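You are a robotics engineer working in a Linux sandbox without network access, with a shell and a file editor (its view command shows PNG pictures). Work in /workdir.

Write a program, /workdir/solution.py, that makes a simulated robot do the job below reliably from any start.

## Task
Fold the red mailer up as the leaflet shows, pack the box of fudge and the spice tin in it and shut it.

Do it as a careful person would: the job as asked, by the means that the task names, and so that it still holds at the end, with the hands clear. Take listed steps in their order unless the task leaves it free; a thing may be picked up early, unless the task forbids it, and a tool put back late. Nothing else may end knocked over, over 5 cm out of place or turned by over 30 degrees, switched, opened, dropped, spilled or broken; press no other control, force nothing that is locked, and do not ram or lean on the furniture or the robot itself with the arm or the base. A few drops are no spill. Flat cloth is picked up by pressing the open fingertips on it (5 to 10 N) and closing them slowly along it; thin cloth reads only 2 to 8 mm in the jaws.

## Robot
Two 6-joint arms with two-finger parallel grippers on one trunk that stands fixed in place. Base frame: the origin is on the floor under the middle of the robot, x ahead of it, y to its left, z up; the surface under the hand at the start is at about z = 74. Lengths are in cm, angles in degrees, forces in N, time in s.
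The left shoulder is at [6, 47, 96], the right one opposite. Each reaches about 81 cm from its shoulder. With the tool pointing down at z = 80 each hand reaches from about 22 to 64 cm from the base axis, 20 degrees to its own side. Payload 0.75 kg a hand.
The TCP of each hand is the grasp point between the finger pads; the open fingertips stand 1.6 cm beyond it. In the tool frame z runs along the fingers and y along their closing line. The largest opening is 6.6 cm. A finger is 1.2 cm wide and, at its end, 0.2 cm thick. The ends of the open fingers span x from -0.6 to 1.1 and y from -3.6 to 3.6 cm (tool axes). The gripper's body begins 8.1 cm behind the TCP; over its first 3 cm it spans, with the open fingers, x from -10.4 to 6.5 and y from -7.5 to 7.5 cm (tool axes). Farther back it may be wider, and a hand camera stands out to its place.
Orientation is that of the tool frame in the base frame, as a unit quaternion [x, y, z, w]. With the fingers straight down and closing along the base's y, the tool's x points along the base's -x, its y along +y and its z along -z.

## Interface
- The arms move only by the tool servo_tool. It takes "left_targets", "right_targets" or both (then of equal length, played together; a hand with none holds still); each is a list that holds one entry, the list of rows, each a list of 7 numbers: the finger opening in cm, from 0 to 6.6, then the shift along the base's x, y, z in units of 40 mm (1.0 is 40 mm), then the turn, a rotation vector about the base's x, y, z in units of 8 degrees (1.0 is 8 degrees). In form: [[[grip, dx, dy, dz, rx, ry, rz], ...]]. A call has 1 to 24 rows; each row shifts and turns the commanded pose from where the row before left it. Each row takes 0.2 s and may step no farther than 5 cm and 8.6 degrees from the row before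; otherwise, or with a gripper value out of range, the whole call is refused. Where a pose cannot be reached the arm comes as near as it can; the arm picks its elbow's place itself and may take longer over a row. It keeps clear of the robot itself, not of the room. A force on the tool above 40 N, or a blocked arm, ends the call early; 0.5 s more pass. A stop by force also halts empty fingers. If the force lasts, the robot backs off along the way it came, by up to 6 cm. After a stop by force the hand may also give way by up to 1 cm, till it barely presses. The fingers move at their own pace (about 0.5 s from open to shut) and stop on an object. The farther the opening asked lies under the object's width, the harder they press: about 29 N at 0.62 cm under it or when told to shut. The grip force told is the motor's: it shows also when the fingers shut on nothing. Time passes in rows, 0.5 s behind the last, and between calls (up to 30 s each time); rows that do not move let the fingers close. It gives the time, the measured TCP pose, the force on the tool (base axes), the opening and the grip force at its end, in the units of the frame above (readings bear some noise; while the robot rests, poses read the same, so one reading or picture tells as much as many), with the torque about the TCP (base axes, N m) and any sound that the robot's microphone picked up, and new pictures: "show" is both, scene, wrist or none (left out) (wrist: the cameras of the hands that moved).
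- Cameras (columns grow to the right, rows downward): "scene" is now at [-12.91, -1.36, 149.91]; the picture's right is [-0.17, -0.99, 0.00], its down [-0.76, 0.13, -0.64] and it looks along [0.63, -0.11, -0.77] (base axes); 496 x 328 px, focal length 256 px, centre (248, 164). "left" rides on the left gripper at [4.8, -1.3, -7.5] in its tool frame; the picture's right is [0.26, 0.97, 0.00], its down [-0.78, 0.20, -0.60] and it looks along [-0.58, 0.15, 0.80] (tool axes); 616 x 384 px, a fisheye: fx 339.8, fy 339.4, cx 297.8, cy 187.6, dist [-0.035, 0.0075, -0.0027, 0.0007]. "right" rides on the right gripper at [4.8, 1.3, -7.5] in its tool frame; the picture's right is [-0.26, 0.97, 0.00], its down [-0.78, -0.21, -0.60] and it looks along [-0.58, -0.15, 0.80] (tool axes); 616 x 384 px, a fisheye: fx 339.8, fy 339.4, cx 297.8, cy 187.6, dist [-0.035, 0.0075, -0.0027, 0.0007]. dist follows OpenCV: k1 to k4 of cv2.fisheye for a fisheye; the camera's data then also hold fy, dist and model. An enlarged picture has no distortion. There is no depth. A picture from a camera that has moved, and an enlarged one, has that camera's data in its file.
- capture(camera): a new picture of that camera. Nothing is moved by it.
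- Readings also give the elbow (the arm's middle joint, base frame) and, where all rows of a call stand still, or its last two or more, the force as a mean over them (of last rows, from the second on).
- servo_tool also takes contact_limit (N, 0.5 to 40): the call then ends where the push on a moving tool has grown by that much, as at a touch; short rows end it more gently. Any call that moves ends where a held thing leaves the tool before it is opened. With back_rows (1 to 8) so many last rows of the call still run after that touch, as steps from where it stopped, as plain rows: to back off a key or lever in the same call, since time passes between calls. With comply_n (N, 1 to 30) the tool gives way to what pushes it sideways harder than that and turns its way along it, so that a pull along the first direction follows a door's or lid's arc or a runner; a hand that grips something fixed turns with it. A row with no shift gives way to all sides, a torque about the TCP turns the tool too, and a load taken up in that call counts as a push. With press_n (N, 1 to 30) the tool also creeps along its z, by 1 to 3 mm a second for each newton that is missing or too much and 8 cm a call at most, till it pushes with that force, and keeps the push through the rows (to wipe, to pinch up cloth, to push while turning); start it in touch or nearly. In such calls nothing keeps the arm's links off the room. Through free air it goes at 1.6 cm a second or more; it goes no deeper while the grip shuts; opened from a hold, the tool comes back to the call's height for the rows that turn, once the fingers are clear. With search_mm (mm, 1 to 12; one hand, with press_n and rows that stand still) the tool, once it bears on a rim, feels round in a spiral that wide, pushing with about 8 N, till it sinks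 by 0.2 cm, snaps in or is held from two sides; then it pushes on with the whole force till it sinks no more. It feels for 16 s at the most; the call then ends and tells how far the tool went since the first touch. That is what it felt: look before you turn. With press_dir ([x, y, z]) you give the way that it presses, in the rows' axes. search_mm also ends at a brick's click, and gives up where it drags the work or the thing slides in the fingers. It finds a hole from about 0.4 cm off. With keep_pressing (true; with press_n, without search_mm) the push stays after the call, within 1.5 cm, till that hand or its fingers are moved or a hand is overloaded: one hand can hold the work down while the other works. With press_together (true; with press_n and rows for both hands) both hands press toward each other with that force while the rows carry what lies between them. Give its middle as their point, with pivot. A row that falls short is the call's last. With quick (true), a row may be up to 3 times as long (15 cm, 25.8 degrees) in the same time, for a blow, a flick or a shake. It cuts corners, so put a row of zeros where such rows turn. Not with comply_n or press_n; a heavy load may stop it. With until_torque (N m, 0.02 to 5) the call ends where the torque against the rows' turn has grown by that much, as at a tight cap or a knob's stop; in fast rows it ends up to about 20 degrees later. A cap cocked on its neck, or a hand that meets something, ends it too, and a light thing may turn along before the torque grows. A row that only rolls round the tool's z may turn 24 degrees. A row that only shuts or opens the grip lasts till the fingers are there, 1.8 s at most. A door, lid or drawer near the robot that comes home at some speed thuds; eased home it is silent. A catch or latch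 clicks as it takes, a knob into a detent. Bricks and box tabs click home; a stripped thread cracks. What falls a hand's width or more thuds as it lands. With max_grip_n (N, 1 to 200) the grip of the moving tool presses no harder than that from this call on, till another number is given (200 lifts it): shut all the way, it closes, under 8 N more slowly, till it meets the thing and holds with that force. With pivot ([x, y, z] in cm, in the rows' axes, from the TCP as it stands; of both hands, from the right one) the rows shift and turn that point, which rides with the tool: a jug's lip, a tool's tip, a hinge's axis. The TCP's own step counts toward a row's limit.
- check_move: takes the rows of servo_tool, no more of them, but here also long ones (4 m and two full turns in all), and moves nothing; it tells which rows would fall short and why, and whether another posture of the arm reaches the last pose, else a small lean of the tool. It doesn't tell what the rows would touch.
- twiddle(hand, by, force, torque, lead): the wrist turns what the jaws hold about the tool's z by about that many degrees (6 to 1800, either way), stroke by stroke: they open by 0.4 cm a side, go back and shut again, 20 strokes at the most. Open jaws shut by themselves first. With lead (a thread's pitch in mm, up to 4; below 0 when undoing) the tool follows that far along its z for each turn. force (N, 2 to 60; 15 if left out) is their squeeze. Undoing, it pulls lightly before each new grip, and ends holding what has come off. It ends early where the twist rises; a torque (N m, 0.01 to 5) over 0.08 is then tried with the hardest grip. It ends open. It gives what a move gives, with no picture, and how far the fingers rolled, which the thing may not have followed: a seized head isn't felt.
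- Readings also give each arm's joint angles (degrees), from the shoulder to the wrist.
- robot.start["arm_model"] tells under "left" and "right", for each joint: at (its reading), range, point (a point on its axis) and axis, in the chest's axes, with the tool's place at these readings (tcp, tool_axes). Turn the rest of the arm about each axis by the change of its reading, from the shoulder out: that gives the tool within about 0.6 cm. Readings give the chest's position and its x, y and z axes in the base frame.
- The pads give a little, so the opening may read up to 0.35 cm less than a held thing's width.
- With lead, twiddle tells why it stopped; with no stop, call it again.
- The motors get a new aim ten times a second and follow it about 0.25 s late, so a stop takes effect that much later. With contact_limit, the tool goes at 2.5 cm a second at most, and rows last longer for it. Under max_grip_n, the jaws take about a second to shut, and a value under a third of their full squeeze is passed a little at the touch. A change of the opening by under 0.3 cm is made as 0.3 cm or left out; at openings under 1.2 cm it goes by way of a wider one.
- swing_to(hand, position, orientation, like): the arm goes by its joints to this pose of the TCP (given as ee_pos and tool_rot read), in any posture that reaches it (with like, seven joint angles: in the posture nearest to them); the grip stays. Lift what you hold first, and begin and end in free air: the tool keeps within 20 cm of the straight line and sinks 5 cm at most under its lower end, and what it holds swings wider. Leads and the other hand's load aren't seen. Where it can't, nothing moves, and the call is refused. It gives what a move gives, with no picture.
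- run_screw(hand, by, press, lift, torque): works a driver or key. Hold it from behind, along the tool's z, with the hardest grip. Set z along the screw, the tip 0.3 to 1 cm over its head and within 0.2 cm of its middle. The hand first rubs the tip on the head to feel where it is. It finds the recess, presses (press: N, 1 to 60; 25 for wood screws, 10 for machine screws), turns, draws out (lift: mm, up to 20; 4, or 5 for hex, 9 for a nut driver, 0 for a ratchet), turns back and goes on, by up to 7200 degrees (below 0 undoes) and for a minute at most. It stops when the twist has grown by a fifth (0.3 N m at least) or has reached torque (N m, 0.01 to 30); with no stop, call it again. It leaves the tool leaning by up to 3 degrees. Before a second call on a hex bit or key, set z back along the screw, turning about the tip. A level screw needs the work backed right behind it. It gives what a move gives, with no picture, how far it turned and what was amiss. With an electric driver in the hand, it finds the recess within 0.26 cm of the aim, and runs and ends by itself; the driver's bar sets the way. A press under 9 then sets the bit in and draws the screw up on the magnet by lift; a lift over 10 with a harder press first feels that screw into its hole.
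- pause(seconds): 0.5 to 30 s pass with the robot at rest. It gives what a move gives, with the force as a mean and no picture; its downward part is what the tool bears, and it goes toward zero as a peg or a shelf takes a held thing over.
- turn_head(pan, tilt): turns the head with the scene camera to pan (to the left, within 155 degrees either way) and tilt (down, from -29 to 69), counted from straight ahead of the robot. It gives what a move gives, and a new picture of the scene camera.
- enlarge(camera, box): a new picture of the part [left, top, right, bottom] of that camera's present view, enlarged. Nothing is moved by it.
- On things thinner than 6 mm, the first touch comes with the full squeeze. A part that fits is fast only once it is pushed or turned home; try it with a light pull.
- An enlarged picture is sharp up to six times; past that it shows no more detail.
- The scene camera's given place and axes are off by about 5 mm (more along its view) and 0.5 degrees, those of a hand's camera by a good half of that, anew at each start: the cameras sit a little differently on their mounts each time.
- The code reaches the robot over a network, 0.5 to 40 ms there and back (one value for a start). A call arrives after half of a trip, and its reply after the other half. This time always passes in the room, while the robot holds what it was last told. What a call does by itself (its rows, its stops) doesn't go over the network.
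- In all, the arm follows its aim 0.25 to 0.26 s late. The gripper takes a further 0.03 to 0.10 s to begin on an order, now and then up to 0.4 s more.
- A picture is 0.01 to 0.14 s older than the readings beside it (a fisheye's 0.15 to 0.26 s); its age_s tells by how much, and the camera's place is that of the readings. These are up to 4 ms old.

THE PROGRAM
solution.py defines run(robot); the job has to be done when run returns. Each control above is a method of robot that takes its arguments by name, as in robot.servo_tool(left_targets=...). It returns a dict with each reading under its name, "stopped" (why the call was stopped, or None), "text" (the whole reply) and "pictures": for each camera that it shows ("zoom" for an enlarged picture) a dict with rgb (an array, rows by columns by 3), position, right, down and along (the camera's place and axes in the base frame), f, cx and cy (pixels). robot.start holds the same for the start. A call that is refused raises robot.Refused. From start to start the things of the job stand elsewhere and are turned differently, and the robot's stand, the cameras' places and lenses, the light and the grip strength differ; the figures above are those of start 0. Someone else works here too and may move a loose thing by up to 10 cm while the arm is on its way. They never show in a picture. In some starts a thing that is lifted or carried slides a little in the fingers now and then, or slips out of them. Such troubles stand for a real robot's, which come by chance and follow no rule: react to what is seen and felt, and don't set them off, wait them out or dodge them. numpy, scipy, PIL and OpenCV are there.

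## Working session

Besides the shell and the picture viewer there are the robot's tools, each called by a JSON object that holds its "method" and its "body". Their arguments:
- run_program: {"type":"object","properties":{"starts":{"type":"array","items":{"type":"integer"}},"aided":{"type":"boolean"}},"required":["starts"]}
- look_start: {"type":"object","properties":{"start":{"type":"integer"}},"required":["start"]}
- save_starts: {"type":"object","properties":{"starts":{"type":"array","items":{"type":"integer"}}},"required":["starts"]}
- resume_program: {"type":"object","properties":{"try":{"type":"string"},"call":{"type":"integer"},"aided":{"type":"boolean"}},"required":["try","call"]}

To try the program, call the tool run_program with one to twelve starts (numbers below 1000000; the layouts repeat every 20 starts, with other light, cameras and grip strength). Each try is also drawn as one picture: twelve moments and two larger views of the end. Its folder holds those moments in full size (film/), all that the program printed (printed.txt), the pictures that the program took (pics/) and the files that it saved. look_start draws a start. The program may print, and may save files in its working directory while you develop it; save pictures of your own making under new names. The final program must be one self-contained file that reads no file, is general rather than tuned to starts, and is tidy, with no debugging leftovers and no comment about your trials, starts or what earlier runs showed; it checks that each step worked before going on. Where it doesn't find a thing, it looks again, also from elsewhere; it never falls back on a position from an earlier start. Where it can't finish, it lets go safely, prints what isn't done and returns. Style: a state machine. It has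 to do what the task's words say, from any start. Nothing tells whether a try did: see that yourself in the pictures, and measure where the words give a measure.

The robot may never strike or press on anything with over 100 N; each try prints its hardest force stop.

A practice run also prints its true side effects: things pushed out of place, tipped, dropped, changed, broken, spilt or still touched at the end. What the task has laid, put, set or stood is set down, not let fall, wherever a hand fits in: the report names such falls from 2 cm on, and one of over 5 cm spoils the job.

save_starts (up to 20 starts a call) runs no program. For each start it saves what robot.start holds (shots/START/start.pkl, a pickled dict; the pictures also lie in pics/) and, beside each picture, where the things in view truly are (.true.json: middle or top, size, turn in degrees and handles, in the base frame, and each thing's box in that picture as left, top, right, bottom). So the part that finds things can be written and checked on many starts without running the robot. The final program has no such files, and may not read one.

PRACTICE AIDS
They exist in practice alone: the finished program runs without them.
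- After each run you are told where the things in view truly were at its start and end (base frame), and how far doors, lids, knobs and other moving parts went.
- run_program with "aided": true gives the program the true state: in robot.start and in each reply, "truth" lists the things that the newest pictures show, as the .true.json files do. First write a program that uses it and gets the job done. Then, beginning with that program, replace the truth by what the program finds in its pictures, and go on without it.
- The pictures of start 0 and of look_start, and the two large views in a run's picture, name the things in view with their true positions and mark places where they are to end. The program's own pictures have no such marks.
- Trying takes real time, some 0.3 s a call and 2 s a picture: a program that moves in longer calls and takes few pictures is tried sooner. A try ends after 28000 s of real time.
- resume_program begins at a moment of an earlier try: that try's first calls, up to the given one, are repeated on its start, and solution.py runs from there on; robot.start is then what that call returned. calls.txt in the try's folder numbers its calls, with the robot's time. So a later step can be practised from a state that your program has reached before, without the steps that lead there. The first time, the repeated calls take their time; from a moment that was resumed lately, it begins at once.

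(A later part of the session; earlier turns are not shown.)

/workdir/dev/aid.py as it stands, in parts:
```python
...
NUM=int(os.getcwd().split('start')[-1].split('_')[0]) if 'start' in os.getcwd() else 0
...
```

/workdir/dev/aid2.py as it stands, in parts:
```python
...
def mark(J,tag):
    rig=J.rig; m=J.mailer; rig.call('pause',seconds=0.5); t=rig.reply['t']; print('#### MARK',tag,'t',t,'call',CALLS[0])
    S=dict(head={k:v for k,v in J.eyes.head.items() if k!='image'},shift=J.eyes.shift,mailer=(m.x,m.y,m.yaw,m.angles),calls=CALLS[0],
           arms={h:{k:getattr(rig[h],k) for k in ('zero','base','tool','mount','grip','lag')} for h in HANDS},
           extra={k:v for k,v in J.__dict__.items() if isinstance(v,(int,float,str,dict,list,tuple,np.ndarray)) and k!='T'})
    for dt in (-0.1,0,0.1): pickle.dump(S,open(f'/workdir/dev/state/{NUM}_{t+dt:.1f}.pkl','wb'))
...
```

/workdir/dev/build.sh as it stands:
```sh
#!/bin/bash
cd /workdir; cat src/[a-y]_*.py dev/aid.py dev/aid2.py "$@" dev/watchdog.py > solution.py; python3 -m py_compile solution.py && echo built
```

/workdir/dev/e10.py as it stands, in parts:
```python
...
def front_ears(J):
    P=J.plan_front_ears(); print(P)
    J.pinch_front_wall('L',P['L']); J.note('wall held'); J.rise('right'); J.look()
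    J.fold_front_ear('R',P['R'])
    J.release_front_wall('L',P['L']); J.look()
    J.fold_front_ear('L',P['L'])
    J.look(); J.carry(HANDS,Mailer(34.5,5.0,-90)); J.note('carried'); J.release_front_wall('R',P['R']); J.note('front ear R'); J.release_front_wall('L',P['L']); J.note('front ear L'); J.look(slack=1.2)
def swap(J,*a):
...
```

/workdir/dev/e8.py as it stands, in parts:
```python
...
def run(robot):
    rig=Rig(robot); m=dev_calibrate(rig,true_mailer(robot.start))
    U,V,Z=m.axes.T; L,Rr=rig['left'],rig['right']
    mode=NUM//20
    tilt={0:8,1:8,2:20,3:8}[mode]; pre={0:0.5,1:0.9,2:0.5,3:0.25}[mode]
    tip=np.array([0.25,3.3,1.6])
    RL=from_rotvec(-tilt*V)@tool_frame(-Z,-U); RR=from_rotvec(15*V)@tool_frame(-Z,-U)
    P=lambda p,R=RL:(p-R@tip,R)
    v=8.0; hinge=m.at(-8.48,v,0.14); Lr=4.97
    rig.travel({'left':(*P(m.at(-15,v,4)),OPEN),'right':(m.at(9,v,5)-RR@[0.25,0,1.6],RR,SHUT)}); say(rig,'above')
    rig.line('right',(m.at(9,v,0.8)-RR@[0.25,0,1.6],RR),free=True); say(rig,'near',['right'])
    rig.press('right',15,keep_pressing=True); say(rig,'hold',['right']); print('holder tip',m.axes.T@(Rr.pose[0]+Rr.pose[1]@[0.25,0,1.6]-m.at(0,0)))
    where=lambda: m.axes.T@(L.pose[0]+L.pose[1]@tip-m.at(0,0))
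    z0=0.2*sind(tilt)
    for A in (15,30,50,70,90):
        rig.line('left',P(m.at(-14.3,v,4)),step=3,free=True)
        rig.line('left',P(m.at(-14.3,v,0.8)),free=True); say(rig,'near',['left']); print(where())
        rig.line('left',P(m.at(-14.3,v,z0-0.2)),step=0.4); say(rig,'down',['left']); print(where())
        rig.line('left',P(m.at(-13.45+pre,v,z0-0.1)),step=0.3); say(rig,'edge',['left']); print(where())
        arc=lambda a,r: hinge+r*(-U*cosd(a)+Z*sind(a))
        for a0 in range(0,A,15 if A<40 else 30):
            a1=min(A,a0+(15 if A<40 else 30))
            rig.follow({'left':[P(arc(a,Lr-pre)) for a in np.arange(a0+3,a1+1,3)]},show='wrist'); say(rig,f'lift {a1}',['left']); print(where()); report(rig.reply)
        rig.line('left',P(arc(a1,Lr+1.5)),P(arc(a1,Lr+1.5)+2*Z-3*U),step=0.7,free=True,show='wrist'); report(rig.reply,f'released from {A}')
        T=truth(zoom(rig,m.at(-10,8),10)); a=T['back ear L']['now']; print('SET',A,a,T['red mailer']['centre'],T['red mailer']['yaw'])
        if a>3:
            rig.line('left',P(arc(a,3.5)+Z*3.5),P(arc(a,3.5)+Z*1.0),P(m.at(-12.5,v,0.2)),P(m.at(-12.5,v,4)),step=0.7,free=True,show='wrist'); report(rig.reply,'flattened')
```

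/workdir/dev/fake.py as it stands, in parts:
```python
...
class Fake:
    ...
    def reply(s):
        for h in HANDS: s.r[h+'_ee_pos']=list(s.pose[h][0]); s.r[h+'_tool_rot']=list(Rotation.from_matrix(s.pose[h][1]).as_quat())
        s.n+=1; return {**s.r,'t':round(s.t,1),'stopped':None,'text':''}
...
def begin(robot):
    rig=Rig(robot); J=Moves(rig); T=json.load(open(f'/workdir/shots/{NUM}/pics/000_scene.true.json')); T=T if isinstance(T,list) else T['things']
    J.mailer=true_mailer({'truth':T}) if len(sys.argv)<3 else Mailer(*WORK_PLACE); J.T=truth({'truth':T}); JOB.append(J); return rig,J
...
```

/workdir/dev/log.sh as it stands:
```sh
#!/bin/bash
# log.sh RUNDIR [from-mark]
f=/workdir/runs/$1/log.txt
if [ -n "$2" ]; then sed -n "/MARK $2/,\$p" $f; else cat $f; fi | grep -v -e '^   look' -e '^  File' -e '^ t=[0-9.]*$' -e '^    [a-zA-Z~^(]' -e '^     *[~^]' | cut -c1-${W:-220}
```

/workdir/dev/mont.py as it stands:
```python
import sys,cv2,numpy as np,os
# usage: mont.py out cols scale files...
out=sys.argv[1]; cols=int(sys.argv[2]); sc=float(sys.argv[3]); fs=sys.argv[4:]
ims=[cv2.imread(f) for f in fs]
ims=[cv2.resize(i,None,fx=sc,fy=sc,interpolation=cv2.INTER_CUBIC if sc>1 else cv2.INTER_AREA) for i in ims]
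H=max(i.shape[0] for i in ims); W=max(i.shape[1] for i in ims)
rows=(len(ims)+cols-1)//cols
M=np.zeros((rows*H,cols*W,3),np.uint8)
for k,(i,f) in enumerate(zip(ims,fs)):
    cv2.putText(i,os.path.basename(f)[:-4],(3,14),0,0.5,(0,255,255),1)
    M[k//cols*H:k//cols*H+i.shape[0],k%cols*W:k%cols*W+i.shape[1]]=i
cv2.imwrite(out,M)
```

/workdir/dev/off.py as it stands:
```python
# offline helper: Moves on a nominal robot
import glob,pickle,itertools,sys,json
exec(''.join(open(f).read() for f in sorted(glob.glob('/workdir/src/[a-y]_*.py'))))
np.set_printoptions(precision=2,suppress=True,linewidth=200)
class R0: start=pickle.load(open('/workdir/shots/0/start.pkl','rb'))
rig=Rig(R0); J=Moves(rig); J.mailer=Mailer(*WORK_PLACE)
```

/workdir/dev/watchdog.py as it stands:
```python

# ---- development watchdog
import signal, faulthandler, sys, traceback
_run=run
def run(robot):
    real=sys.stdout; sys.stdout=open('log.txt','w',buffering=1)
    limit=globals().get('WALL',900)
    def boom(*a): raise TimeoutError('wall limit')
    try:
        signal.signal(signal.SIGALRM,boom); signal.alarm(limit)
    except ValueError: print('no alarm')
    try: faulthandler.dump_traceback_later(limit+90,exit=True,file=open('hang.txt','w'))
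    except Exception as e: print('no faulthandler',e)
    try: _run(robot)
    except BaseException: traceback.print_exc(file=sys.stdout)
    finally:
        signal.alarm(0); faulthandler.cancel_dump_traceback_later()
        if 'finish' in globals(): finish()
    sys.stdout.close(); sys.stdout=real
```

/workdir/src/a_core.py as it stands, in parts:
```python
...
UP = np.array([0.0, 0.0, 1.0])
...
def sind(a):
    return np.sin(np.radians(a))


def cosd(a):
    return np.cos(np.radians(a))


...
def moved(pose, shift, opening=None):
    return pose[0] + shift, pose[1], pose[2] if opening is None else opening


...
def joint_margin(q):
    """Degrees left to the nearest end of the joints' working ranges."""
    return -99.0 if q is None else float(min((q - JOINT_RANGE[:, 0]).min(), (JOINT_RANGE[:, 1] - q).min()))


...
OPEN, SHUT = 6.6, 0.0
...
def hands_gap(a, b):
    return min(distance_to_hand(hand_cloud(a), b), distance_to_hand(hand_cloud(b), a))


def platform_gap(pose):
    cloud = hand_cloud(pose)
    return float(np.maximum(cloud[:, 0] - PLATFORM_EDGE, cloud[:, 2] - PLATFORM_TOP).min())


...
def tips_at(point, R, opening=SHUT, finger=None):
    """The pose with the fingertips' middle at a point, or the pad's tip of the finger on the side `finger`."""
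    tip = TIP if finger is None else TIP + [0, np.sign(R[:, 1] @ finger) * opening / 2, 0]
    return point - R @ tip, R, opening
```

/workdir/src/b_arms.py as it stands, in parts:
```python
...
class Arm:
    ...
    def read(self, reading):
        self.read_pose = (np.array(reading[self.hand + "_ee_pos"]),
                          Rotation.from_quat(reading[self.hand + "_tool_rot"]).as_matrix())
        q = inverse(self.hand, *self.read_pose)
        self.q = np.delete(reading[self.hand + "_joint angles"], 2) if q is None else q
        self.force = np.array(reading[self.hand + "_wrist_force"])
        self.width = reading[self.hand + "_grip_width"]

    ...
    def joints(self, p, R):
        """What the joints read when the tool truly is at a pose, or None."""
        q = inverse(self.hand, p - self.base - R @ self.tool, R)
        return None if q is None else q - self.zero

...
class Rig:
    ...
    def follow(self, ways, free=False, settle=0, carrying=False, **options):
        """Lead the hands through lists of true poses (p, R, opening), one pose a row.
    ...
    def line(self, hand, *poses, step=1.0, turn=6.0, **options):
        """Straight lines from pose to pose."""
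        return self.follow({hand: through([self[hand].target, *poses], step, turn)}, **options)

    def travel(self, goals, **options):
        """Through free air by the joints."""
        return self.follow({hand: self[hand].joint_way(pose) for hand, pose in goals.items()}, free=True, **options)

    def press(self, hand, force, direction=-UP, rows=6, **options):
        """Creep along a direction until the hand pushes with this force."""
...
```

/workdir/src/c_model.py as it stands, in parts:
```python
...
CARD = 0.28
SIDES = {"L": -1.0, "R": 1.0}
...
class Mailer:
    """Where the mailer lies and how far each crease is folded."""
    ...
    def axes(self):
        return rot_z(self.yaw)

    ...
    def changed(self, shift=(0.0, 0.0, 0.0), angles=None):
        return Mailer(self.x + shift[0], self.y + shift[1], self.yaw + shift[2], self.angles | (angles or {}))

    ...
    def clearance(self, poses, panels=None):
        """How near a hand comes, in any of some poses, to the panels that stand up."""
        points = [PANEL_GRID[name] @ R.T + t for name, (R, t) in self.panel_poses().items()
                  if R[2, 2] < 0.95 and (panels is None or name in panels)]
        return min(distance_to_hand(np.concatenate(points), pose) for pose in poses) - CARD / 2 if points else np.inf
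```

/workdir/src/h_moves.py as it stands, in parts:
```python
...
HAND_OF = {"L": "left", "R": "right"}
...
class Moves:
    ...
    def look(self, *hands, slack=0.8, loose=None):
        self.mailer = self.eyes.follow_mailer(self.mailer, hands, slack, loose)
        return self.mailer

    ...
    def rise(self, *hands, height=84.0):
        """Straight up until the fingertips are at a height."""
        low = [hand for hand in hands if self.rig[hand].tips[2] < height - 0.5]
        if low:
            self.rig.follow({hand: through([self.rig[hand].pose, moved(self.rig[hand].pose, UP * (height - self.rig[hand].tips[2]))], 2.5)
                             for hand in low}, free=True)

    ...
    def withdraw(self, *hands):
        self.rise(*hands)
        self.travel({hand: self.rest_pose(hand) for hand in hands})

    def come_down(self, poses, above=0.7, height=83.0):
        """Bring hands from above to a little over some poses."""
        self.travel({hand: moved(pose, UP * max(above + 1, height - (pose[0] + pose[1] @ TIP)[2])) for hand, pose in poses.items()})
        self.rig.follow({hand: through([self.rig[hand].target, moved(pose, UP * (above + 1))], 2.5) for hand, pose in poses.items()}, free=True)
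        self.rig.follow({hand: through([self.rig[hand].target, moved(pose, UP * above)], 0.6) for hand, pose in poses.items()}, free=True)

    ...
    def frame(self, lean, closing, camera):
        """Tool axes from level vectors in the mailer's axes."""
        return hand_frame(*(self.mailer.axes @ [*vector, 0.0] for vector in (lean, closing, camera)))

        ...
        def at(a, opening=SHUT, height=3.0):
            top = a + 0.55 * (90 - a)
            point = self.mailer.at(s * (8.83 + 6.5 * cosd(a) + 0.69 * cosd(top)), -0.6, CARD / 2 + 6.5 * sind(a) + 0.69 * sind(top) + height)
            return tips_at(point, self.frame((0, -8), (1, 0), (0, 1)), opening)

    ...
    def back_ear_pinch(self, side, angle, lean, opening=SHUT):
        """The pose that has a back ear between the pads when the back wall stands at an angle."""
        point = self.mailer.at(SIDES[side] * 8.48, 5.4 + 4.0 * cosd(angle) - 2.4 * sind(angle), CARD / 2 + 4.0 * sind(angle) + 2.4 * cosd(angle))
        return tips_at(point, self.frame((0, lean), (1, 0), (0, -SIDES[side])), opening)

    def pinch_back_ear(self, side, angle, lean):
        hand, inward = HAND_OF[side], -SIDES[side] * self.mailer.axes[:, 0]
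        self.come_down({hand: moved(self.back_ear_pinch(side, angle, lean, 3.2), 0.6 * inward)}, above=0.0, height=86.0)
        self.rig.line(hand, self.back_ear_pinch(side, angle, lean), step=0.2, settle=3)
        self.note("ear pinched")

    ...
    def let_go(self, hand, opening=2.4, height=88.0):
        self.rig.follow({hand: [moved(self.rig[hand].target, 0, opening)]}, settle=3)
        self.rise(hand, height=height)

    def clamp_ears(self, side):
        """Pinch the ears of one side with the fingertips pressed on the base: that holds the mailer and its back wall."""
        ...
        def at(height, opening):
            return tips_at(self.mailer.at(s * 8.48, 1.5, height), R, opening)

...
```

```bash
cd /workdir && python3 - <<'E'
import re
s=open('src/h_moves.py').read()
s=s.replace('''        point = self.mailer.at(SIDES[side] * 8.48, 5.4 + 4.0 * cosd(angle) - 2.4 * sind(angle), CARD / 2 + 4.0 * sind(angle) + 2.4 * cosd(angle))
''','''        along, out = {"R": (1.5, 3.5), "L": (1.9, 3.6)}[side]
        point = self.mailer.at(SIDES[side] * 8.48, 5.4 + along * cosd(angle) - out * sind(angle), CARD / 2 + along * sind(angle) + out * cosd(angle))
''')
open('src/h_moves.py','w').write(s)
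E
cat > /tmp/t.py <<'E'
exec(open('/workdir/dev/off.py').read())
for cx in (33,34.5,36):
  J.mailer=Mailer(cx,5,-90)
  R=[J.back_ear_pinch('R',a,2-a) for a in range(0,41,10)]
  L=[J.back_ear_pinch('L',a,22+40-a) for a in range(40,89,12)]
  print(cx,'R',[round(joint_margin(rig['right'].joints(*p[:2]))) for p in R],[round(platform_gap(p),1) for p in R],'L',[round(joint_margin(rig['left'].joints(*p[:2]))) for p in L],[round(platform_gap(p),1) for p in L], 'gap',hands_gap(R[-1],L[0]))
  for spot,lean in (((-4,2),(-14,-10)),((-3,1),(-20,-8)),((-4,1),(-14,-10))):
    H=tips_at(J.mailer.at(*spot,CARD),J.frame(lean,(1,0),(0,1)))
    print('  hold',spot,[round(hands_gap(H,p),1) for p in R],round(joint_margin(rig['left'].joints(*H[:2]))),round(platform_gap(H),1),J.mailer.changed(angles={'back':40,'front':84,'front ear L':100,'front ear R':100,'back ear L':99,'back ear R':90}).clearance([H]))
  print('  clear lid',[round(J.mailer.changed(angles={'back':a}).clearance([p],['lid','wing L','flap']),1) for a,p in zip(range(40,89,12),L)])
E
python3 /tmp/t.py
```

```text
33 R [13, 19, 23, 25, 24] [17.0, 14.5, 12.1, 10.0, 7.1] L [21, 28, 34, 29, 24] [13.0, 9.4, 6.3, 3.6, 1.0] gap 5.443296922901099
  hold (-4, 2) [3.3, 1.1, 0.2, 0.0, -0.1] 15 3.4 -0.25355862776269056
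  hold (-3, 1) [3.9, 1.7, 0.2, 0.2, 0.1] 10 2.9 0.03735865934180002
  hold (-4, 1) [4.3, 2.1, 0.1, -0.0, -0.0] 14 2.5 -0.21092530247464303
  clear lid [2.0, 2.0, 2.0, 2.0, 2.0]
34.5 R [11, 17, 21, 23, 24] [18.5, 16.0, 13.6, 11.3, 8.4] L [19, 26, 32, 30, 24] [14.5, 10.9, 7.8, 4.7, 1.7] gap 5.443296922901099
  hold (-4, 2) [3.3, 1.1, 0.2, 0.0, -0.1] 16 4.7 -0.25355862776269056
  hold (-3, 1) [3.9, 1.7, 0.2, 0.2, 0.1] 11 4.2 0.03735865934180002
  hold (-4, 1) [4.3, 2.1, 0.1, -0.0, -0.0] 15 3.8 -0.21092530247464303
  clear lid [2.0, 2.0, 2.0, 2.0, 2.0]
36 R [8, 15, 20, 22, 23] [20.0, 17.5, 15.1, 12.0, 8.8] L [16, 25, 31, 30, 24] [16.0, 12.4, 9.2, 5.8, 3.2] gap 5.443296922901099
  hold (-4, 2) [3.3, 1.1, 0.2, 0.0, -0.1] 17 6.2 -0.25355862776269056
  hold (-3, 1) [3.9, 1.7, 0.2, 0.2, 0.1] 13 5.7 0.03735865934180002
  hold (-4, 1) [4.3, 2.1, 0.1, -0.0, -0.0] 16 5.2 -0.21092530247464303
  clear lid [2.0, 2.0, 2.0, 2.0, 2.0]
```

```bash
cd /workdir && cat > dev/e16.py <<'E'
WALL=1500; VERBOSE=0
LEAN=18
def turn(J,side,first,last,lean,n=3):
    A=np.linspace(first,last,n+1)
    for a0,a1 in zip(A,A[1:]):
        J.rig.follow({HAND_OF[side]:[J.back_ear_pinch(side,a,lean+first-a) for a in np.linspace(a0,a1,6)[1:]]},settle=0); J.note(f'turn {a1:.0f}')
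def back(J):
    J.withdraw('left'); J.rise('right'); J.look(); J.pinch_back_ear('R',0,2); print(J.rig.reply['right_grip_force']); turn(J,'R',0,40,2); J.look(loose={'back':15})
    J.pinch_back_ear('L',40,22); J.let_go('right'); J.note('handed')
    J.travel({'right':tips_at(J.mailer.at(12,-1,13),J.frame((5,-18),(1,0),(0,1)),2.6)}); turn(J,'L',40,88,22); J.look(loose={'back':15})
    J.clamp_ears('R'); J.note('clamped',['right'])
def roll_test(J):
    rig=J.rig; J.note('start')
    for n,f in ((8,15),(12,22),(16,30)):
        rig.press('left',f,-UP,rows=14,max_grip_n=n); print(rig.reply['text'][-300:] if n==8 else '',rig.reply['left_grip_force']); J.note(f'grip {n} press {f}',['left'])
    mark(J,'pressed')
    for k in range(2):
        rig.follow({'left':[moved(rig['left'].target,0,1.6)]},settle=3,max_grip_n=200); J.note('opened')
        rig.line('left',moved(rig['left'].target,2.0*UP),free=True); J.note('up')
        rig.follow({'left':[moved(rig['left'].target,0,SHUT)]},settle=5,max_grip_n=14); J.note('shut')
        rig.press('left',30,-UP,rows=14,max_grip_n=14); J.note('pressed',['left'])
    rig.follow({'left':[moved(rig['left'].target,0,4.6)]},settle=3,max_grip_n=200); J.note('opened',['left'])
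def run(robot):
    rig,J=begin(robot)
    if NUM==20: back(J); mark(J,'back')
    else: roll_test(J)
E
dev/build.sh dev/e16.py
```

```text
built
```

{"method": "resume_program", "body": {"try": "028_start20", "call": 273, "aided": true}}

```text
start 20: the program ran to its end; ended at 369 s after 9 calls; force stops 1, the hardest at 42 N; side effects: gift mailer right back ear is still touched; picture: runs/029_start20/film.png
truly, at the start (base frame, cm): red mailer middle [37.1, 13.8, 74.1], turned -60.0 degrees; box of fudge middle [46.4, -17.6, 74.9], turned 20.0 degrees; red mailer inside top [37.4, 14.0, 74.3], turned -60.0 degrees; spice tin middle [61.3, -19.2, 74.9], turned -130.0 degrees; red mailer front wall middle [29.6, 9.5, 74.1], turned to 0.0 degrees (shut 90.0, open 0.0); red mailer left front ear middle [24.3, 19.0, 74.1], turned to -0.0 degrees (shut 90.0, open 0.0); red mailer left outer wall middle [31.0, 24.3, 74.1], turned to -0.0 degrees (shut 90.0, open 0.0); red mailer left wall top middle [29.3, 27.4, 74.1], turned to 0.0 degrees (shut 90.0, open 0.0); red mailer back wall middle [44.6, 18.1, 74.1], turned to -0.0 degrees (shut 90.0, open 0.0); red mailer left back ear middle [39.0, 27.4, 74.1], turned to 0.0 degrees (shut 90.0, open 0.0); red mailer left inner wall middle [27.5, 30.4, 74.1], turned to 0.0 degrees (shut 90.0, open 0.0); red mailer right front ear middle [35.1, 0.1, 74.1], turned to -0.0 degrees (shut 90.0, open 0.0); red mailer right outer wall middle [43.1, 3.3, 74.1], turned to -0.0 degrees (shut 90.0, open 0.0); red mailer right back ear middle [49.9, 8.6, 74.1], turned to 0.0 degrees (shut 90.0, open 0.0); red mailer right wall top middle [44.9, 0.2, 74.1], turned to 0.0 degrees (shut 90.0, open 0.0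); red mailer lid middle [51.9, 22.3, 74.1], turned to -0.0 degrees (shut 90.0, open 0.0)
truly, at the end (base frame, cm): red mailer middle [33.5, 5.0, 74.2], turned -88.0 degrees; box of fudge middle [46.4, -17.6, 74.9], turned 20.0 degrees; red mailer inside top [33.9, 5.0, 74.3], turned -88.0 degrees; red mailer right back ear middle [42.2, -3.3, 76.5], turned to 90.3 degrees (shut 90.0, open 0.0); red mailer right outer wall middle [33.8, -7.1, 74.2], turned to 0.0 degrees (shut 90.0, open 0.0); red mailer back wall middle [42.1, 5.2, 74.2], turned to 0.0 degrees (shut 90.0, open 0.0); red mailer right front ear middle [30.3, -3.1, 77.5], turned to 103.3 degrees (shut 90.0, open 0.0); red mailer right wall top middle [33.9, -10.7, 74.2], turned to -0.0 degrees (shut 90.0, open 0.0); red mailer right lid wing middle [50.9, -4.6, 74.2], turned to 0.0 degrees (shut 90.0, open 0.0); red mailer right inner wall middle [34.0, -14.2, 74.2], turned to 0.0 degrees (shut 90.0, open 0.0); red mailer lid middle [50.6, 5.5, 74.2], turned to 0.0 degrees (shut 90.0, open 0.0); red mailer front wall middle [27.8, 4.8, 77.4], turned to 84.6 degrees (shut 90.0, open 0.0); red mailer left back ear middle [41.7, 13.3, 76.5], turned to 99.9 degrees (shut 90.0, open 0.0); red mailer left front ear middle [29.9, 12.9, 77.5], turned to 101.7 degrees (shut 90.0, open 0.0); red mailer tuck flap middle [58.7, 5.7, 74.2], turned to -0.0 degrees (shut 90.0, open 0.0); red mailer left lid wing middle [50.3, 15.6, 74.2], turned to 0.1 degrees (shut 90.0, open 0.0)
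truly, parts that move: red mailer front wall turns from 90 (shut) to 0 (open) degrees: 0 at the start, 0 to 142.5 on the way, 84.6 at the end; red mailer left front ear turns from 90 (shut) to 0 (open) degrees: -0 at the start, -16.9 to 172 on the way, 101.7 at the end; red mailer left outer wall turns from 90 (shut) to 0 (open) degrees: -0 at the start, -0 to 0.1 on the way, 0 at the end; red mailer left wall top turns from 90 (shut) to 0 (open) degrees: 0 at the start, -0.2 to 0 on the way, -0 at the end; red mailer back wall turns from 90 (shut) to 0 (open) degrees: -0 at the start, -0 to 0.1 on the way, 0 at the end; red mailer left back ear turns from 90 (shut) to 0 (open) degrees: 0 at the start, 0 to 172 on the way, 99.9 at the end; red mailer left inner wall turns from 90 (shut) to 0 (open) degrees: 0 at the start, 0 to 0.2 on the way, 0 at the end; red mailer right front ear turns from 90 (shut) to 0 (open) degrees: -0 at the start, -16.9 to 172 on the way, 103.3 at the end
```

{"method": "resume_program", "body": {"try": "028_start13", "call": 381, "aided": true}}

```text
start 13: the program ran to its end; ended at 521 s after 32 calls; force stops 1, the hardest at 41 N; side effects: gift mailer is still touched; gift mailer right back ear is still touched; gift mailer left inner is still touched; picture: runs/030_start13/film.png
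truly, at the start (base frame, cm): red mailer middle [33.2, 8.8, 74.1], turned -50.0 degrees; box of fudge middle [48.3, -19.3, 74.9], turned 10.0 degrees; red mailer inside top [33.5, 9.1, 74.3], turned -50.0 degrees; spice tin middle [59.1, -10.1, 74.9], turned -24.0 degrees; red mailer left back ear middle [32.8, 22.6, 74.1], turned to 0.0 degrees (shut 90.0, open 0.0); red mailer back wall middle [39.9, 14.4, 74.1], turned to -0.0 degrees (shut 90.0, open 0.0); red mailer left lid wing middle [40.0, 27.5, 74.1], turned to 0.0 degrees (shut 90.0, open 0.0); red mailer lid middle [46.4, 19.8, 74.1], turned to -0.0 degrees (shut 90.0, open 0.0); red mailer left outer wall middle [25.5, 18.2, 74.1], turned to -0.0 degrees (shut 90.0, open 0.0); red mailer right front ear middle [33.5, -5.0, 74.1], turned to -0.0 degrees (shut 90.0, open 0.0); red mailer left wall top middle [23.2, 20.9, 74.1], turned to 0.0 degrees (shut 90.0, open 0.0); red mailer tuck flap middle [52.6, 24.9, 74.1], turned to -0.0 degrees (shut 90.0, open 0.0); red mailer left inner wall middle [20.9, 23.6, 74.1], turned to 0.0 degrees (shut 90.0, open 0.0); red mailer right back ear middle [46.7, 5.9, 74.1], turned to 0.0 degrees (shut 90.0, open 0.0); red mailer right wall top middle [43.2, -3.2, 74.1], turned to 0.0 degrees (shut 90.0, open 0.0); red mailer right inner wall middle [45.4, -6.0, 74.1], turned to 0.0 degrees (shut 90.0, open 0.0)
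truly, at the end (base frame, cm): red mailer middle [34.3, 3.4, 74.1], turned -85.0 degrees; box of fudge middle [48.3, -19.3, 74.9], turned 10.0 degrees; red mailer inside top [34.7, 3.5, 74.3], turned -85.0 degrees; spice tin middle [59.2, -10.5, 74.9], turned -20.0 degrees; red mailer left outer wall middle [33.6, 12.3, 77.4], turned to 89.5 degrees (shut 90.0, open 0.0); red mailer left inner wall middle [33.7, 11.0, 78.0], turned to 115.2 degrees (shut 90.0, open 0.0); red mailer right back ear middle [38.2, -4.5, 77.4], turned to 95.6 degrees (shut 90.0, open 0.0); red mailer left back ear middle [36.8, 12.2, 77.4], turned to 89.5 degrees (shut 90.0, open 0.0); red mailer left front ear middle [30.3, 11.6, 77.5], turned to 89.4 degrees (shut 90.0, open 0.0); red mailer right outer wall middle [35.3, -8.6, 74.2], turned to 0.3 degrees (shut 90.0, open 0.0); red mailer right front ear middle [31.6, -5.1, 77.5], turned to 93.9 degrees (shut 90.0, open 0.0); red mailer left wall top middle [33.6, 12.0, 80.9], turned to 50.9 degrees (shut 90.0, open 0.0); red mailer right wall top middle [35.6, -12.2, 74.2], turned to -0.0 degrees (shut 90.0, open 0.0); red mailer back wall middle [39.9, 3.9, 77.4], turned to 86.7 degrees (shut 90.0, open 0.0); red mailer front wall middle [28.6, 3.0, 77.4], turned to 84.1 degrees (shut 90.0, open 0.0); red mailer right inner wall middle [35.9, -15.7, 74.2], turned to 0.0 degrees (shut 90.0, open 0.0)
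truly, parts that move: red mailer left back ear turns from 90 (shut) to 0 (open) degrees: 0 at the start, 0 to 172 on the way, 89.5 at the end; red mailer back wall turns from 90 (shut) to 0 (open) degrees: -0 at the start, -0 to 87.3 on the way, 86.7 at the end; red mailer left lid wing turns from 90 (shut) to 0 (open) degrees: 0 at the start, 0 to 0.2 on the way, 0.2 at the end; red mailer lid turns from 90 (shut) to 0 (open) degrees: -0 at the start, -0 to 0.1 on the way, 0 at the end; red mailer left outer wall turns from 90 (shut) to 0 (open) degrees: -0 at the start, -0.1 to 90.4 on the way, 89.5 at the end; red mailer right front ear turns from 90 (shut) to 0 (open) degrees: -0 at the start, -13.9 to 172 on the way, 93.9 at the end; red mailer left wall top turns from 90 (shut) to 0 (open) degrees: 0 at the start, -4.3 to 60.9 on the way, 50.9 at the end; red mailer tuck flap turns from 90 (shut) to 0 (open) degrees: -0 at the start, -0 to -0 on the way, 0 at the end
```

```bash
cd /workdir; W=260 dev/log.sh 029_start20; echo =====; W=300 dev/log.sh 030_start13
```

```text
ear pinched t=368.7 | l (30.56 31.91 19.59) e(-0.17 0.17 0.00) F(2 -1 -1) g3.20 | r (40.82 -3.96 3.17) e(0.08 -0.01 -0.47) F(3 6 -0) g0.20 || M=(33.5, 5.0, 74.2, -88.0, 0) | back ear L 99.9 | back ear R 90.3 | front 84.6 | front ear L 101.7 | front ear R 103.3
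Traceback (most recent call last):
KeyError: 'right_grip_force'
=====
start t=492.7 | l (32.10 12.92 2.18) e(0.00 0.00 0.00) F(-3 8 9) g0.80 | r (35.38 -3.87 0.54) e(0.00 0.00 0.00) F(-2 -6 19) g0.19 || M=(33.6, 4.3, 74.1, -86.0, 0) | back 87.3 | back ear L 89.9 | back ear R 92.9 | front 84.1 | front ear L 89.9 | front ear R 93.9 | inner L 121.1 | outer L 90.4 | top L
oint angles: [60.7, 42.6, 0.0, 86.9, -20.8, 41.8, -99.4]
right_elbow: [18.11, -25.49, 114.01]
left joints allow a turn about the tool's z of: [60.0, -280.0]
chest position: [-0.03, -0.0, 96.01]
chest axes: [[1.0, 0.0, 0.0005], [0.0, 1.0, -0.0001], [-0.0005, 0.0001, 1.0]]
head pan, tilt: [-6.3, 58.3] 9.5
grip 8 press 15 t=496.1 | l (32.30 12.90 1.23) e(0.00 0.00 0.00) F(-4 11 13) g0.89 | inner L 119.0 | top L 60.6
 12.8
grip 12 press 22 t=499.5 | l (32.56 12.88 0.38) e(0.00 0.00 0.00) F(-7 16 23) g0.88 || M=(33.7, 4.3, 74.1, -86.0, 0)
   [servo_tool t=501.1 rows=14] l tips=[32.59 12.9  74.42] F=[-1.6  1.2  7.2] g=0.86 
      >> stopped in row 6 (left hand): the force on the tool passed its limit at 41 N (the readings are from after the stop); the commanded pose is now the measured one
 16.7
grip 16 press 30 t=501.1
#### MARK pressed t 502.2 call 392
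opened t=503.8 | l (32.56 13.09 0.58) e(-0.04 0.18 0.16) F(2 -3 -2) g1.66 || M=(33.7, 4.3, 74.2, -86.0, 0) | inner L 120.2 | top L 57.3
up t=505.0 | l (32.52 12.92 2.65) e(0.00 0.00 0.00) F(-0 -2 -2) g1.66 || M=(33.6, 4.3, 74.4, -85.0, 2) | inner L 121.0 | outer R 1.6 | top L 53.7
shut t=507.5 | l (32.50 12.92 2.87) e(-0.01 -0.01 0.22) F(1 -2 -0) g0.85 | r (35.39 -3.76 0.62) e(0.00 0.10 0.09) F(1 0 2) g0.18 || M=(33.6, 4.4, 74.5, -85.0, 2) | outer R 2.3 | top L 58.8
pressed t=510.9 | l (33.56 12.27 1.23) e(0.00 0.00 0.00) F(-6 13 28) g0.88 | r (36.01 -4.48 0.58) e(0.63 -0.59 0.05) F(2 -6 2) g0.19 || M=(34.3, 3.6, 74.1, -86.0, 0) | back ear R 93.8 | inner L 118.8 | outer R 0.7 | top L 60.9
opened t=512.7 | l (33.31 12.28 0.36) e(-0.24 0.00 -0.87) F(-3 7 16) g1.49 || M=(34.3, 3.7, 74.1, -86.0, 0) | top L 57.5
up t=513.9 | l (32.95 12.59 0.43) e(0.00 0.00 0.00) F(2 -4 -0) g1.58 | r (35.70 -4.20 0.62) e(0.32 -0.32 0.08) F(0 -1 2) g0.18 || M=(34.0, 3.9, 74.1, -85.0, 0) | inner L 119.5 | top L 56.9
shut t=516.1 | l (32.72 12.79 0.43) e(-0.22 0.19 0.00) F(2 -3 0) g0.85 | r (35.50 -4.01 0.60) e(0.12 -0.14 0.06) F(-1 -1 1) g0.18 || M=(33.8, 4.1, 74.2, -85.0, 0) | back ear R 92.9 | top L 59.5
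pressed t=519.5 | l (33.22 12.20 0.35) e(0.00 0.00 0.00) F(-9 12 32) g0.86 | r (35.99 -4.42 0.59) e(0.61 -0.53 0.05) F(3 -5 2) g0.19 || M=(34.2, 3.6, 74.1, -85.0, 0) | back ear R 94.9 | top L 60.5
opened t=521.3 | l (33.48 12.40 0.25) e(0.26 0.20 -0.10) F(-7 13 28) g4.38 || M=(34.3, 3.4, 74.1, -85.0, 0) | back ear R 95.6 | inner L 115.2 | outer L 89.5 | top L 50.9
```

```bash
cd /workdir && ls runs/030_start13/pics | grep png; python3 dev/mont.py /tmp/m.png 2 1.0 $(ls runs/030_start13/pics/*_left.png | sed -n '2p;$p') $(ls runs/030_start13/pics/*_zoom.png | sed -n '3p;$p')
```

```text
423_zoom.png
425_zoom.png
426_left.png
429_zoom.png
430_left.png
432_zoom.png
433_left.png
436_zoom.png
438_zoom.png
440_zoom.png
442_zoom.png
443_left.png
445_zoom.png
447_zoom.png
449_zoom.png
451_zoom.png
452_left.png
454_zoom.png
455_left.png
```

View /tmp/m.png

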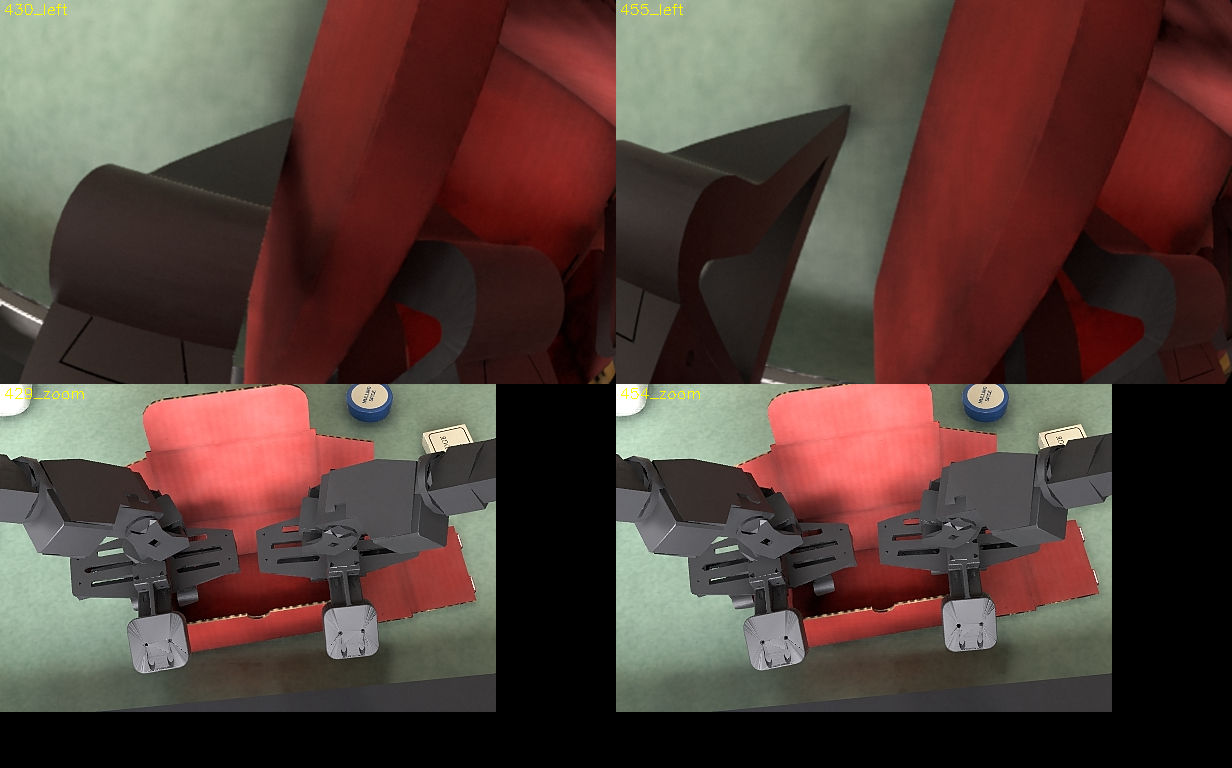

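```bash
cd /workdir && ls runs/028_start13/pics | grep png | head -24 | tr '\n' ' '; ls pics | head -30 | tr '\n' ' '; python3 dev/mont.py /tmp/m.png 2 1.0 $(ls runs/028_start13/pics/*_left.png | sed -n '2p;3p') $(ls runs/028_start13/pics/*_right.png | sed -n '2p;3p')
```

```text
000_left.png 000_right.png 000_scene.png 001_left.png 001_right.png 002_left.png 002_right.png 004_left.png 004_right.png 005_left.png 005_right.png 007_left.png 007_right.png 008_zoom.png 017_zoom.png 020_zoom.png 025_zoom.png 026_zoom.png 035_zoom.png 037_zoom.png 042_zoom.png 043_zoom.png 050_zoom.png 055_zoom.png all0.png all1.png leaf.png leaf2.png m.png rect.png w.png 
```

View /tmp/m.png

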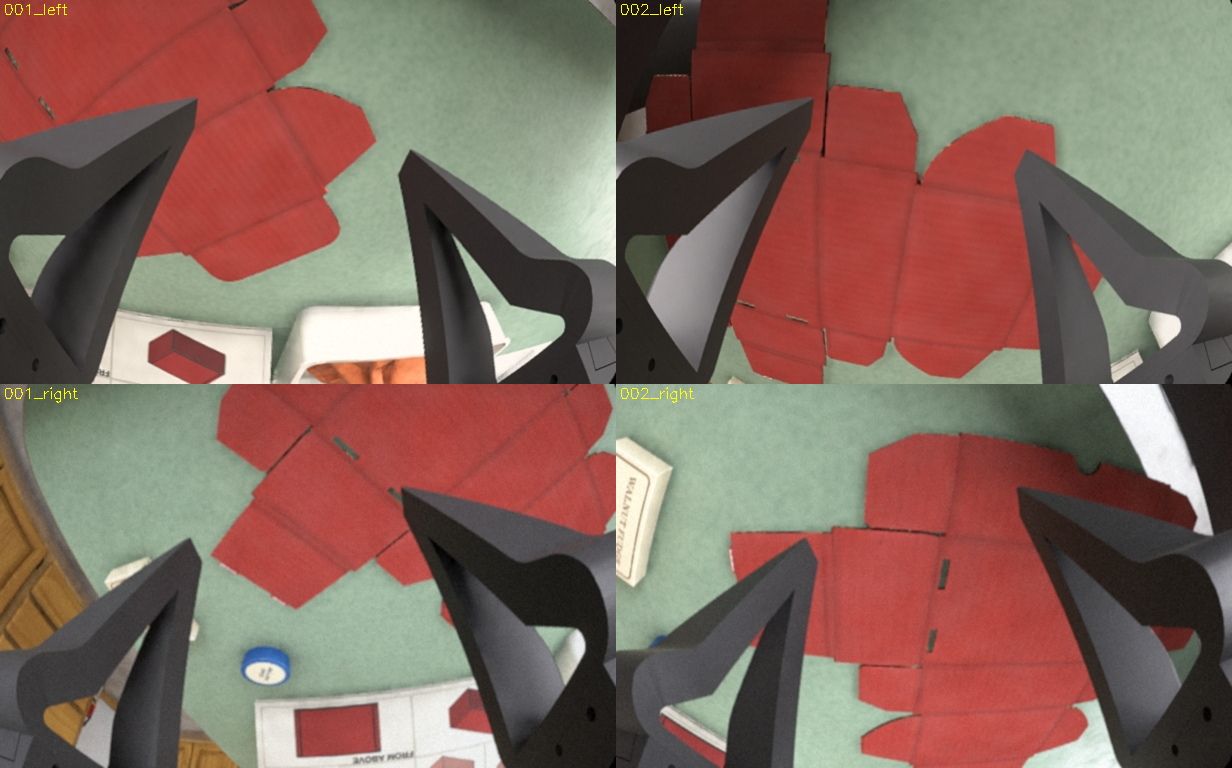

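```bash
cd /workdir && python3 - <<'E'
s=open('dev/e16.py').read()
s=s.replace("print(J.rig.reply['right_grip_force']); ","")
s=s[:s.index('def roll_test')]+'''
def roll_test(J,side='L'):
    rig=J.rig; s,hand=SIDES[side],HAND_OF[side]; out=s*J.mailer.axes[:,0]
    def at(a,top,inner,r,lean,opening=None,gap=0.0,force=0.0):
        total=a+top+inner
        joints=((6.5,a),(0.69,a+top),(r,total),(CARD/2+gap,total-90))
        x,z=sum(length*np.array([cosd(angle),sind(angle)]) for length,angle in joints)+force*np.array([cosd(total+90)/9,sind(total+90)/24])
        point=J.mailer.at(s*(8.83+x),-0.5,CARD/2+z)
        opening=opening or (0.35-x)/cosd(lean)
        twist=np.interp(total,[60,100,160],[35,15,0])
        return tips_at(point,J.frame((s*lean,-8),(s*cosd(twist),-sind(twist)),(0,1)),opening,-out)
    J.note('start')
    start=at(50,1,30,3.0,LEAN,OPEN,3.2)
    J.come_down({hand:moved(start,1.5*out)},above=0.0,height=88.0); rig.line(hand,start,free=True)
    rig.follow({hand:[at(a,1,30,3.0,LEAN,OPEN,np.interp(a,[50,90],[2.0,0.3])) for a in np.arange(50,91,4)]}); J.note('upright')
    for P,o,gap,f in (((8,50,2.0),OPEN,0.2,4),((12,62,1.2),OPEN,0.1,6),((30,62,1.2),OPEN,0,6),((55,62,1.3),5.0,0,6),((80,62,1.5),4.0,0,6),((100,60,1.8),3.0,0,5)):
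        rig.line(hand,at(91,*P,LEAN,o,gap,f),step=0.3,settle=1); J.note(str(P))
    for P,lean,o in (((95,75,3.0),8,2.4),((90,90,4.5),0,1.6)):
        rig.line(hand,at(91,*P,lean,o,0,3),step=0.3,settle=1); J.note(str(P))
    R=J.frame((0,-8),(1,0),(0,1))
    rig.line(hand,tips_at(J.mailer.at(s*8.48,-0.5,1.6),R,1.5),step=0.4); J.note('deep')
    rig.follow({hand:[moved(rig[hand].target,0,SHUT)]},settle=5,max_grip_n=200); J.note('rolled',[hand])
    rig.follow({hand:[moved(rig[hand].target,0,4.0)]},settle=5); J.note('opened',[hand])
def run(robot):
    rig,J=begin(robot)
    if NUM==20: back(J); mark(J,'back')
    else: roll_test(J)
'''
open('dev/e16.py','w').write(s)
E
dev/build.sh dev/e16.py
```

```text
built
```

{"method": "resume_program", "body": {"try": "028_start13", "call": 358, "aided": true}}

```text
start 13: the program ran to its end; ended at 492 s after 22 calls; force stops 1, the hardest at 40 N; side effects: gift mailer is still touched; gift mailer right back ear is still touched; gift mailer left side is still touched; gift mailer left inner is still touched; picture: runs/031_start13/film.png
truly, at the start (base frame, cm): red mailer middle [33.2, 8.8, 74.1], turned -50.0 degrees; box of fudge middle [48.3, -19.3, 74.9], turned 10.0 degrees; red mailer inside top [33.5, 9.1, 74.3], turned -50.0 degrees; spice tin middle [59.1, -10.1, 74.9], turned -24.0 degrees; red mailer left back ear middle [32.8, 22.6, 74.1], turned to 0.0 degrees (shut 90.0, open 0.0); red mailer back wall middle [39.9, 14.4, 74.1], turned to -0.0 degrees (shut 90.0, open 0.0); red mailer left lid wing middle [40.0, 27.5, 74.1], turned to 0.0 degrees (shut 90.0, open 0.0); red mailer lid middle [46.4, 19.8, 74.1], turned to -0.0 degrees (shut 90.0, open 0.0); red mailer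 left outer wall middle [25.5, 18.2, 74.1], turned to -0.0 degrees (shut 90.0, open 0.0); red mailer right front ear middle [33.5, -5.0, 74.1], turned to -0.0 degrees (shut 90.0, open 0.0); red mailer left wall top middle [23.2, 20.9, 74.1], turned to 0.0 degrees (shut 90.0, open 0.0); red mailer tuck flap middle [52.6, 24.9, 74.1], turned to -0.0 degrees (shut 90.0, open 0.0); red mailer left inner wall middle [20.9, 23.6, 74.1], turned to 0.0 degrees (shut 90.0, open 0.0); red mailer right back ear middle [46.7, 5.9, 74.1], turned to 0.0 degrees (shut 90.0, open 0.0); red mailer right wall top middle [43.2, -3.2, 74.1], turned to 0.0 degrees (shut 90.0, open 0.0); red mailer right inner wall middle [45.4, -6.0, 74.1], turned to 0.0 degrees (shut 90.0, open 0.0)
truly, at the end (base frame, cm): red mailer middle [33.5, 4.3, 74.1], turned -85.0 degrees; box of fudge middle [48.3, -19.3, 74.9], turned 10.0 degrees; red mailer inside top [33.9, 4.4, 74.3], turned -85.0 degrees; spice tin middle [59.2, -10.5, 74.9], turned -20.0 degrees; red mailer left wall top middle [32.8, 13.0, 81.0], turned to 6.0 degrees (shut 90.0, open 0.0); red mailer left inner wall middle [33.0, 10.3, 79.6], turned to 115.9 degrees (shut 90.0, open 0.0); red mailer right back ear middle [37.4, -3.7, 77.4], turned to 92.8 degrees (shut 90.0, open 0.0); red mailer left outer wall middle [32.8, 13.1, 77.4], turned to 90.7 degrees (shut 90.0, open 0.0); red mailer right outer wall middle [34.5, -7.7, 74.2], turned to 0.2 degrees (shut 90.0, open 0.0); red mailer right front ear middle [31.0, -4.2, 77.4], turned to 93.9 degrees (shut 90.0, open 0.0); red mailer left front ear middle [29.5, 11.7, 77.4], turned to 109.2 degrees (shut 90.0, open 0.0); red mailer left back ear middle [36.1, 12.5, 77.4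], turned to 102.7 degrees (shut 90.0, open 0.0); red mailer right wall top middle [34.8, -11.3, 74.2], turned to -0.0 degrees (shut 90.0, open 0.0); red mailer left lid wing middle [38.7, 14.9, 85.9], turned to 0.2 degrees (shut 90.0, open 0.0); red mailer back wall middle [39.1, 4.8, 77.4], turned to 87.0 degrees (shut 90.0, open 0.0); red mailer front wall middle [27.9, 3.9, 77.4], turned to 85.9 degrees (shut 90.0, open 0.0)
truly, parts that move: red mailer left back ear turns from 90 (shut) to 0 (open) degrees: 0 at the start, 0 to 172 on the way, 102.7 at the end; red mailer back wall turns from 90 (shut) to 0 (open) degrees: -0 at the start, -0 to 87.3 on the way, 87 at the end; red mailer left lid wing turns from 90 (shut) to 0 (open) degrees: 0 at the start, 0 to 0.2 on the way, 0.2 at the end; red mailer lid turns from 90 (shut) to 0 (open) degrees: -0 at the start, -0 to 0.1 on the way, 0 at the end; red mailer left outer wall turns from 90 (shut) to 0 (open) degrees: -0 at the start, -0.1 to 90.7 on the way, 90.7 at the end; red mailer right front ear turns from 90 (shut) to 0 (open) degrees: -0 at the start, -13.9 to 172 on the way, 93.9 at the end; red mailer left wall top turns from 90 (shut) to 0 (open) degrees: 0 at the start, -5.4 to 14 on the way, 6 at the end; red mailer tuck flap turns from 90 (shut) to 0 (open) degrees: -0 at the start, -0 to -0 on the way, 0 at the end
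```

```bash
cd /workdir; W=300 dev/log.sh 031_start13
```

```text
start t=469.4 | l (31.56 17.10 14.39) e(0.00 0.00 0.00) F(1 -0 -2) g5.10 | r (35.28 -3.87 0.55) e(0.00 0.00 0.00) F(-2 -5 19) g0.19 || M=(33.5, 4.3, 74.2, -85.0, 0) | back 87.3 | back ear R 92.8 | front 83.9 | front ear R 93.9 | inner L 29.3 | outer L 50.3 | top L 1.0
upright t=477.8 | l (31.18 14.97 9.08) e(0.10 -0.14 0.03) F(-2 3 1) g6.59 | back ear L 90.0 | front ear L 101.5 | inner L 38.9 | outer L 86.5 | top L 3.2
(8, 50, 2.0) t=480.2 | l (31.74 13.97 7.68) e(0.17 -0.41 0.20) F(-3 2 1) g6.60 || M=(33.5, 4.3, 74.1, -85.0, 0) | inner L 64.6 | top L 7.4
(12, 62, 1.2) t=481.9 | l (31.83 14.57 6.86) e(0.14 -0.28 0.25) F(-0 -1 4) g6.60 | inner L 82.5 | outer L 79.2 | top L 10.1
(30, 62, 1.2) t=483.3 | l (31.81 14.49 6.34) e(0.11 -0.25 0.28) F(1 -1 4) g6.60 | inner L 92.0
(55, 62, 1.3) t=484.9 | l (31.88 13.74 5.90) e(0.15 -0.30 0.34) F(-2 3 5) g5.02 | front 85.0 | front ear L 109.8 | inner L 103.0 | outer L 79.9 | top L 11.4
(80, 62, 1.5) t=486.5 | l (31.92 12.97 5.86) e(0.19 -0.87 0.97) F(-4 1 11) g4.12 | front 86.8 | front ear L 118.0 | outer L 83.1
(100, 60, 1.8) t=487.9 | l (31.99 12.42 5.93) e(0.25 -1.22 1.57) F(-7 2 18) g3.14 | front 87.6 | front ear L 120.2 | inner L 111.2 | outer L 84.9 | top L 2.8
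(95, 75, 3.0) t=490.2 | l (32.06 11.87 5.93) e(0.33 -1.41 2.47) F(-10 6 29) g2.95 | back ear L 97.2 | front 91.8 | front ear L 133.0 | inner L 119.0 | outer L 90.6 | top L -5.4
   [servo_tool t=491.8 rows=7] l tips=[32.13 11.86 79.69] F=[-0.1  2.5  4.9] g=3.02 
      >> stopped in row 6 (left hand): the force on the tool passed its limit at 40 N (the readings are from after the stop); the commanded pose is now the measured one
Traceback (most recent call last):
<run_path>.Trouble: stopped in row 6 (left hand): the force on the tool passed its limit at 40 N (the readings are from after the stop); the commanded pose is now the measured one
```

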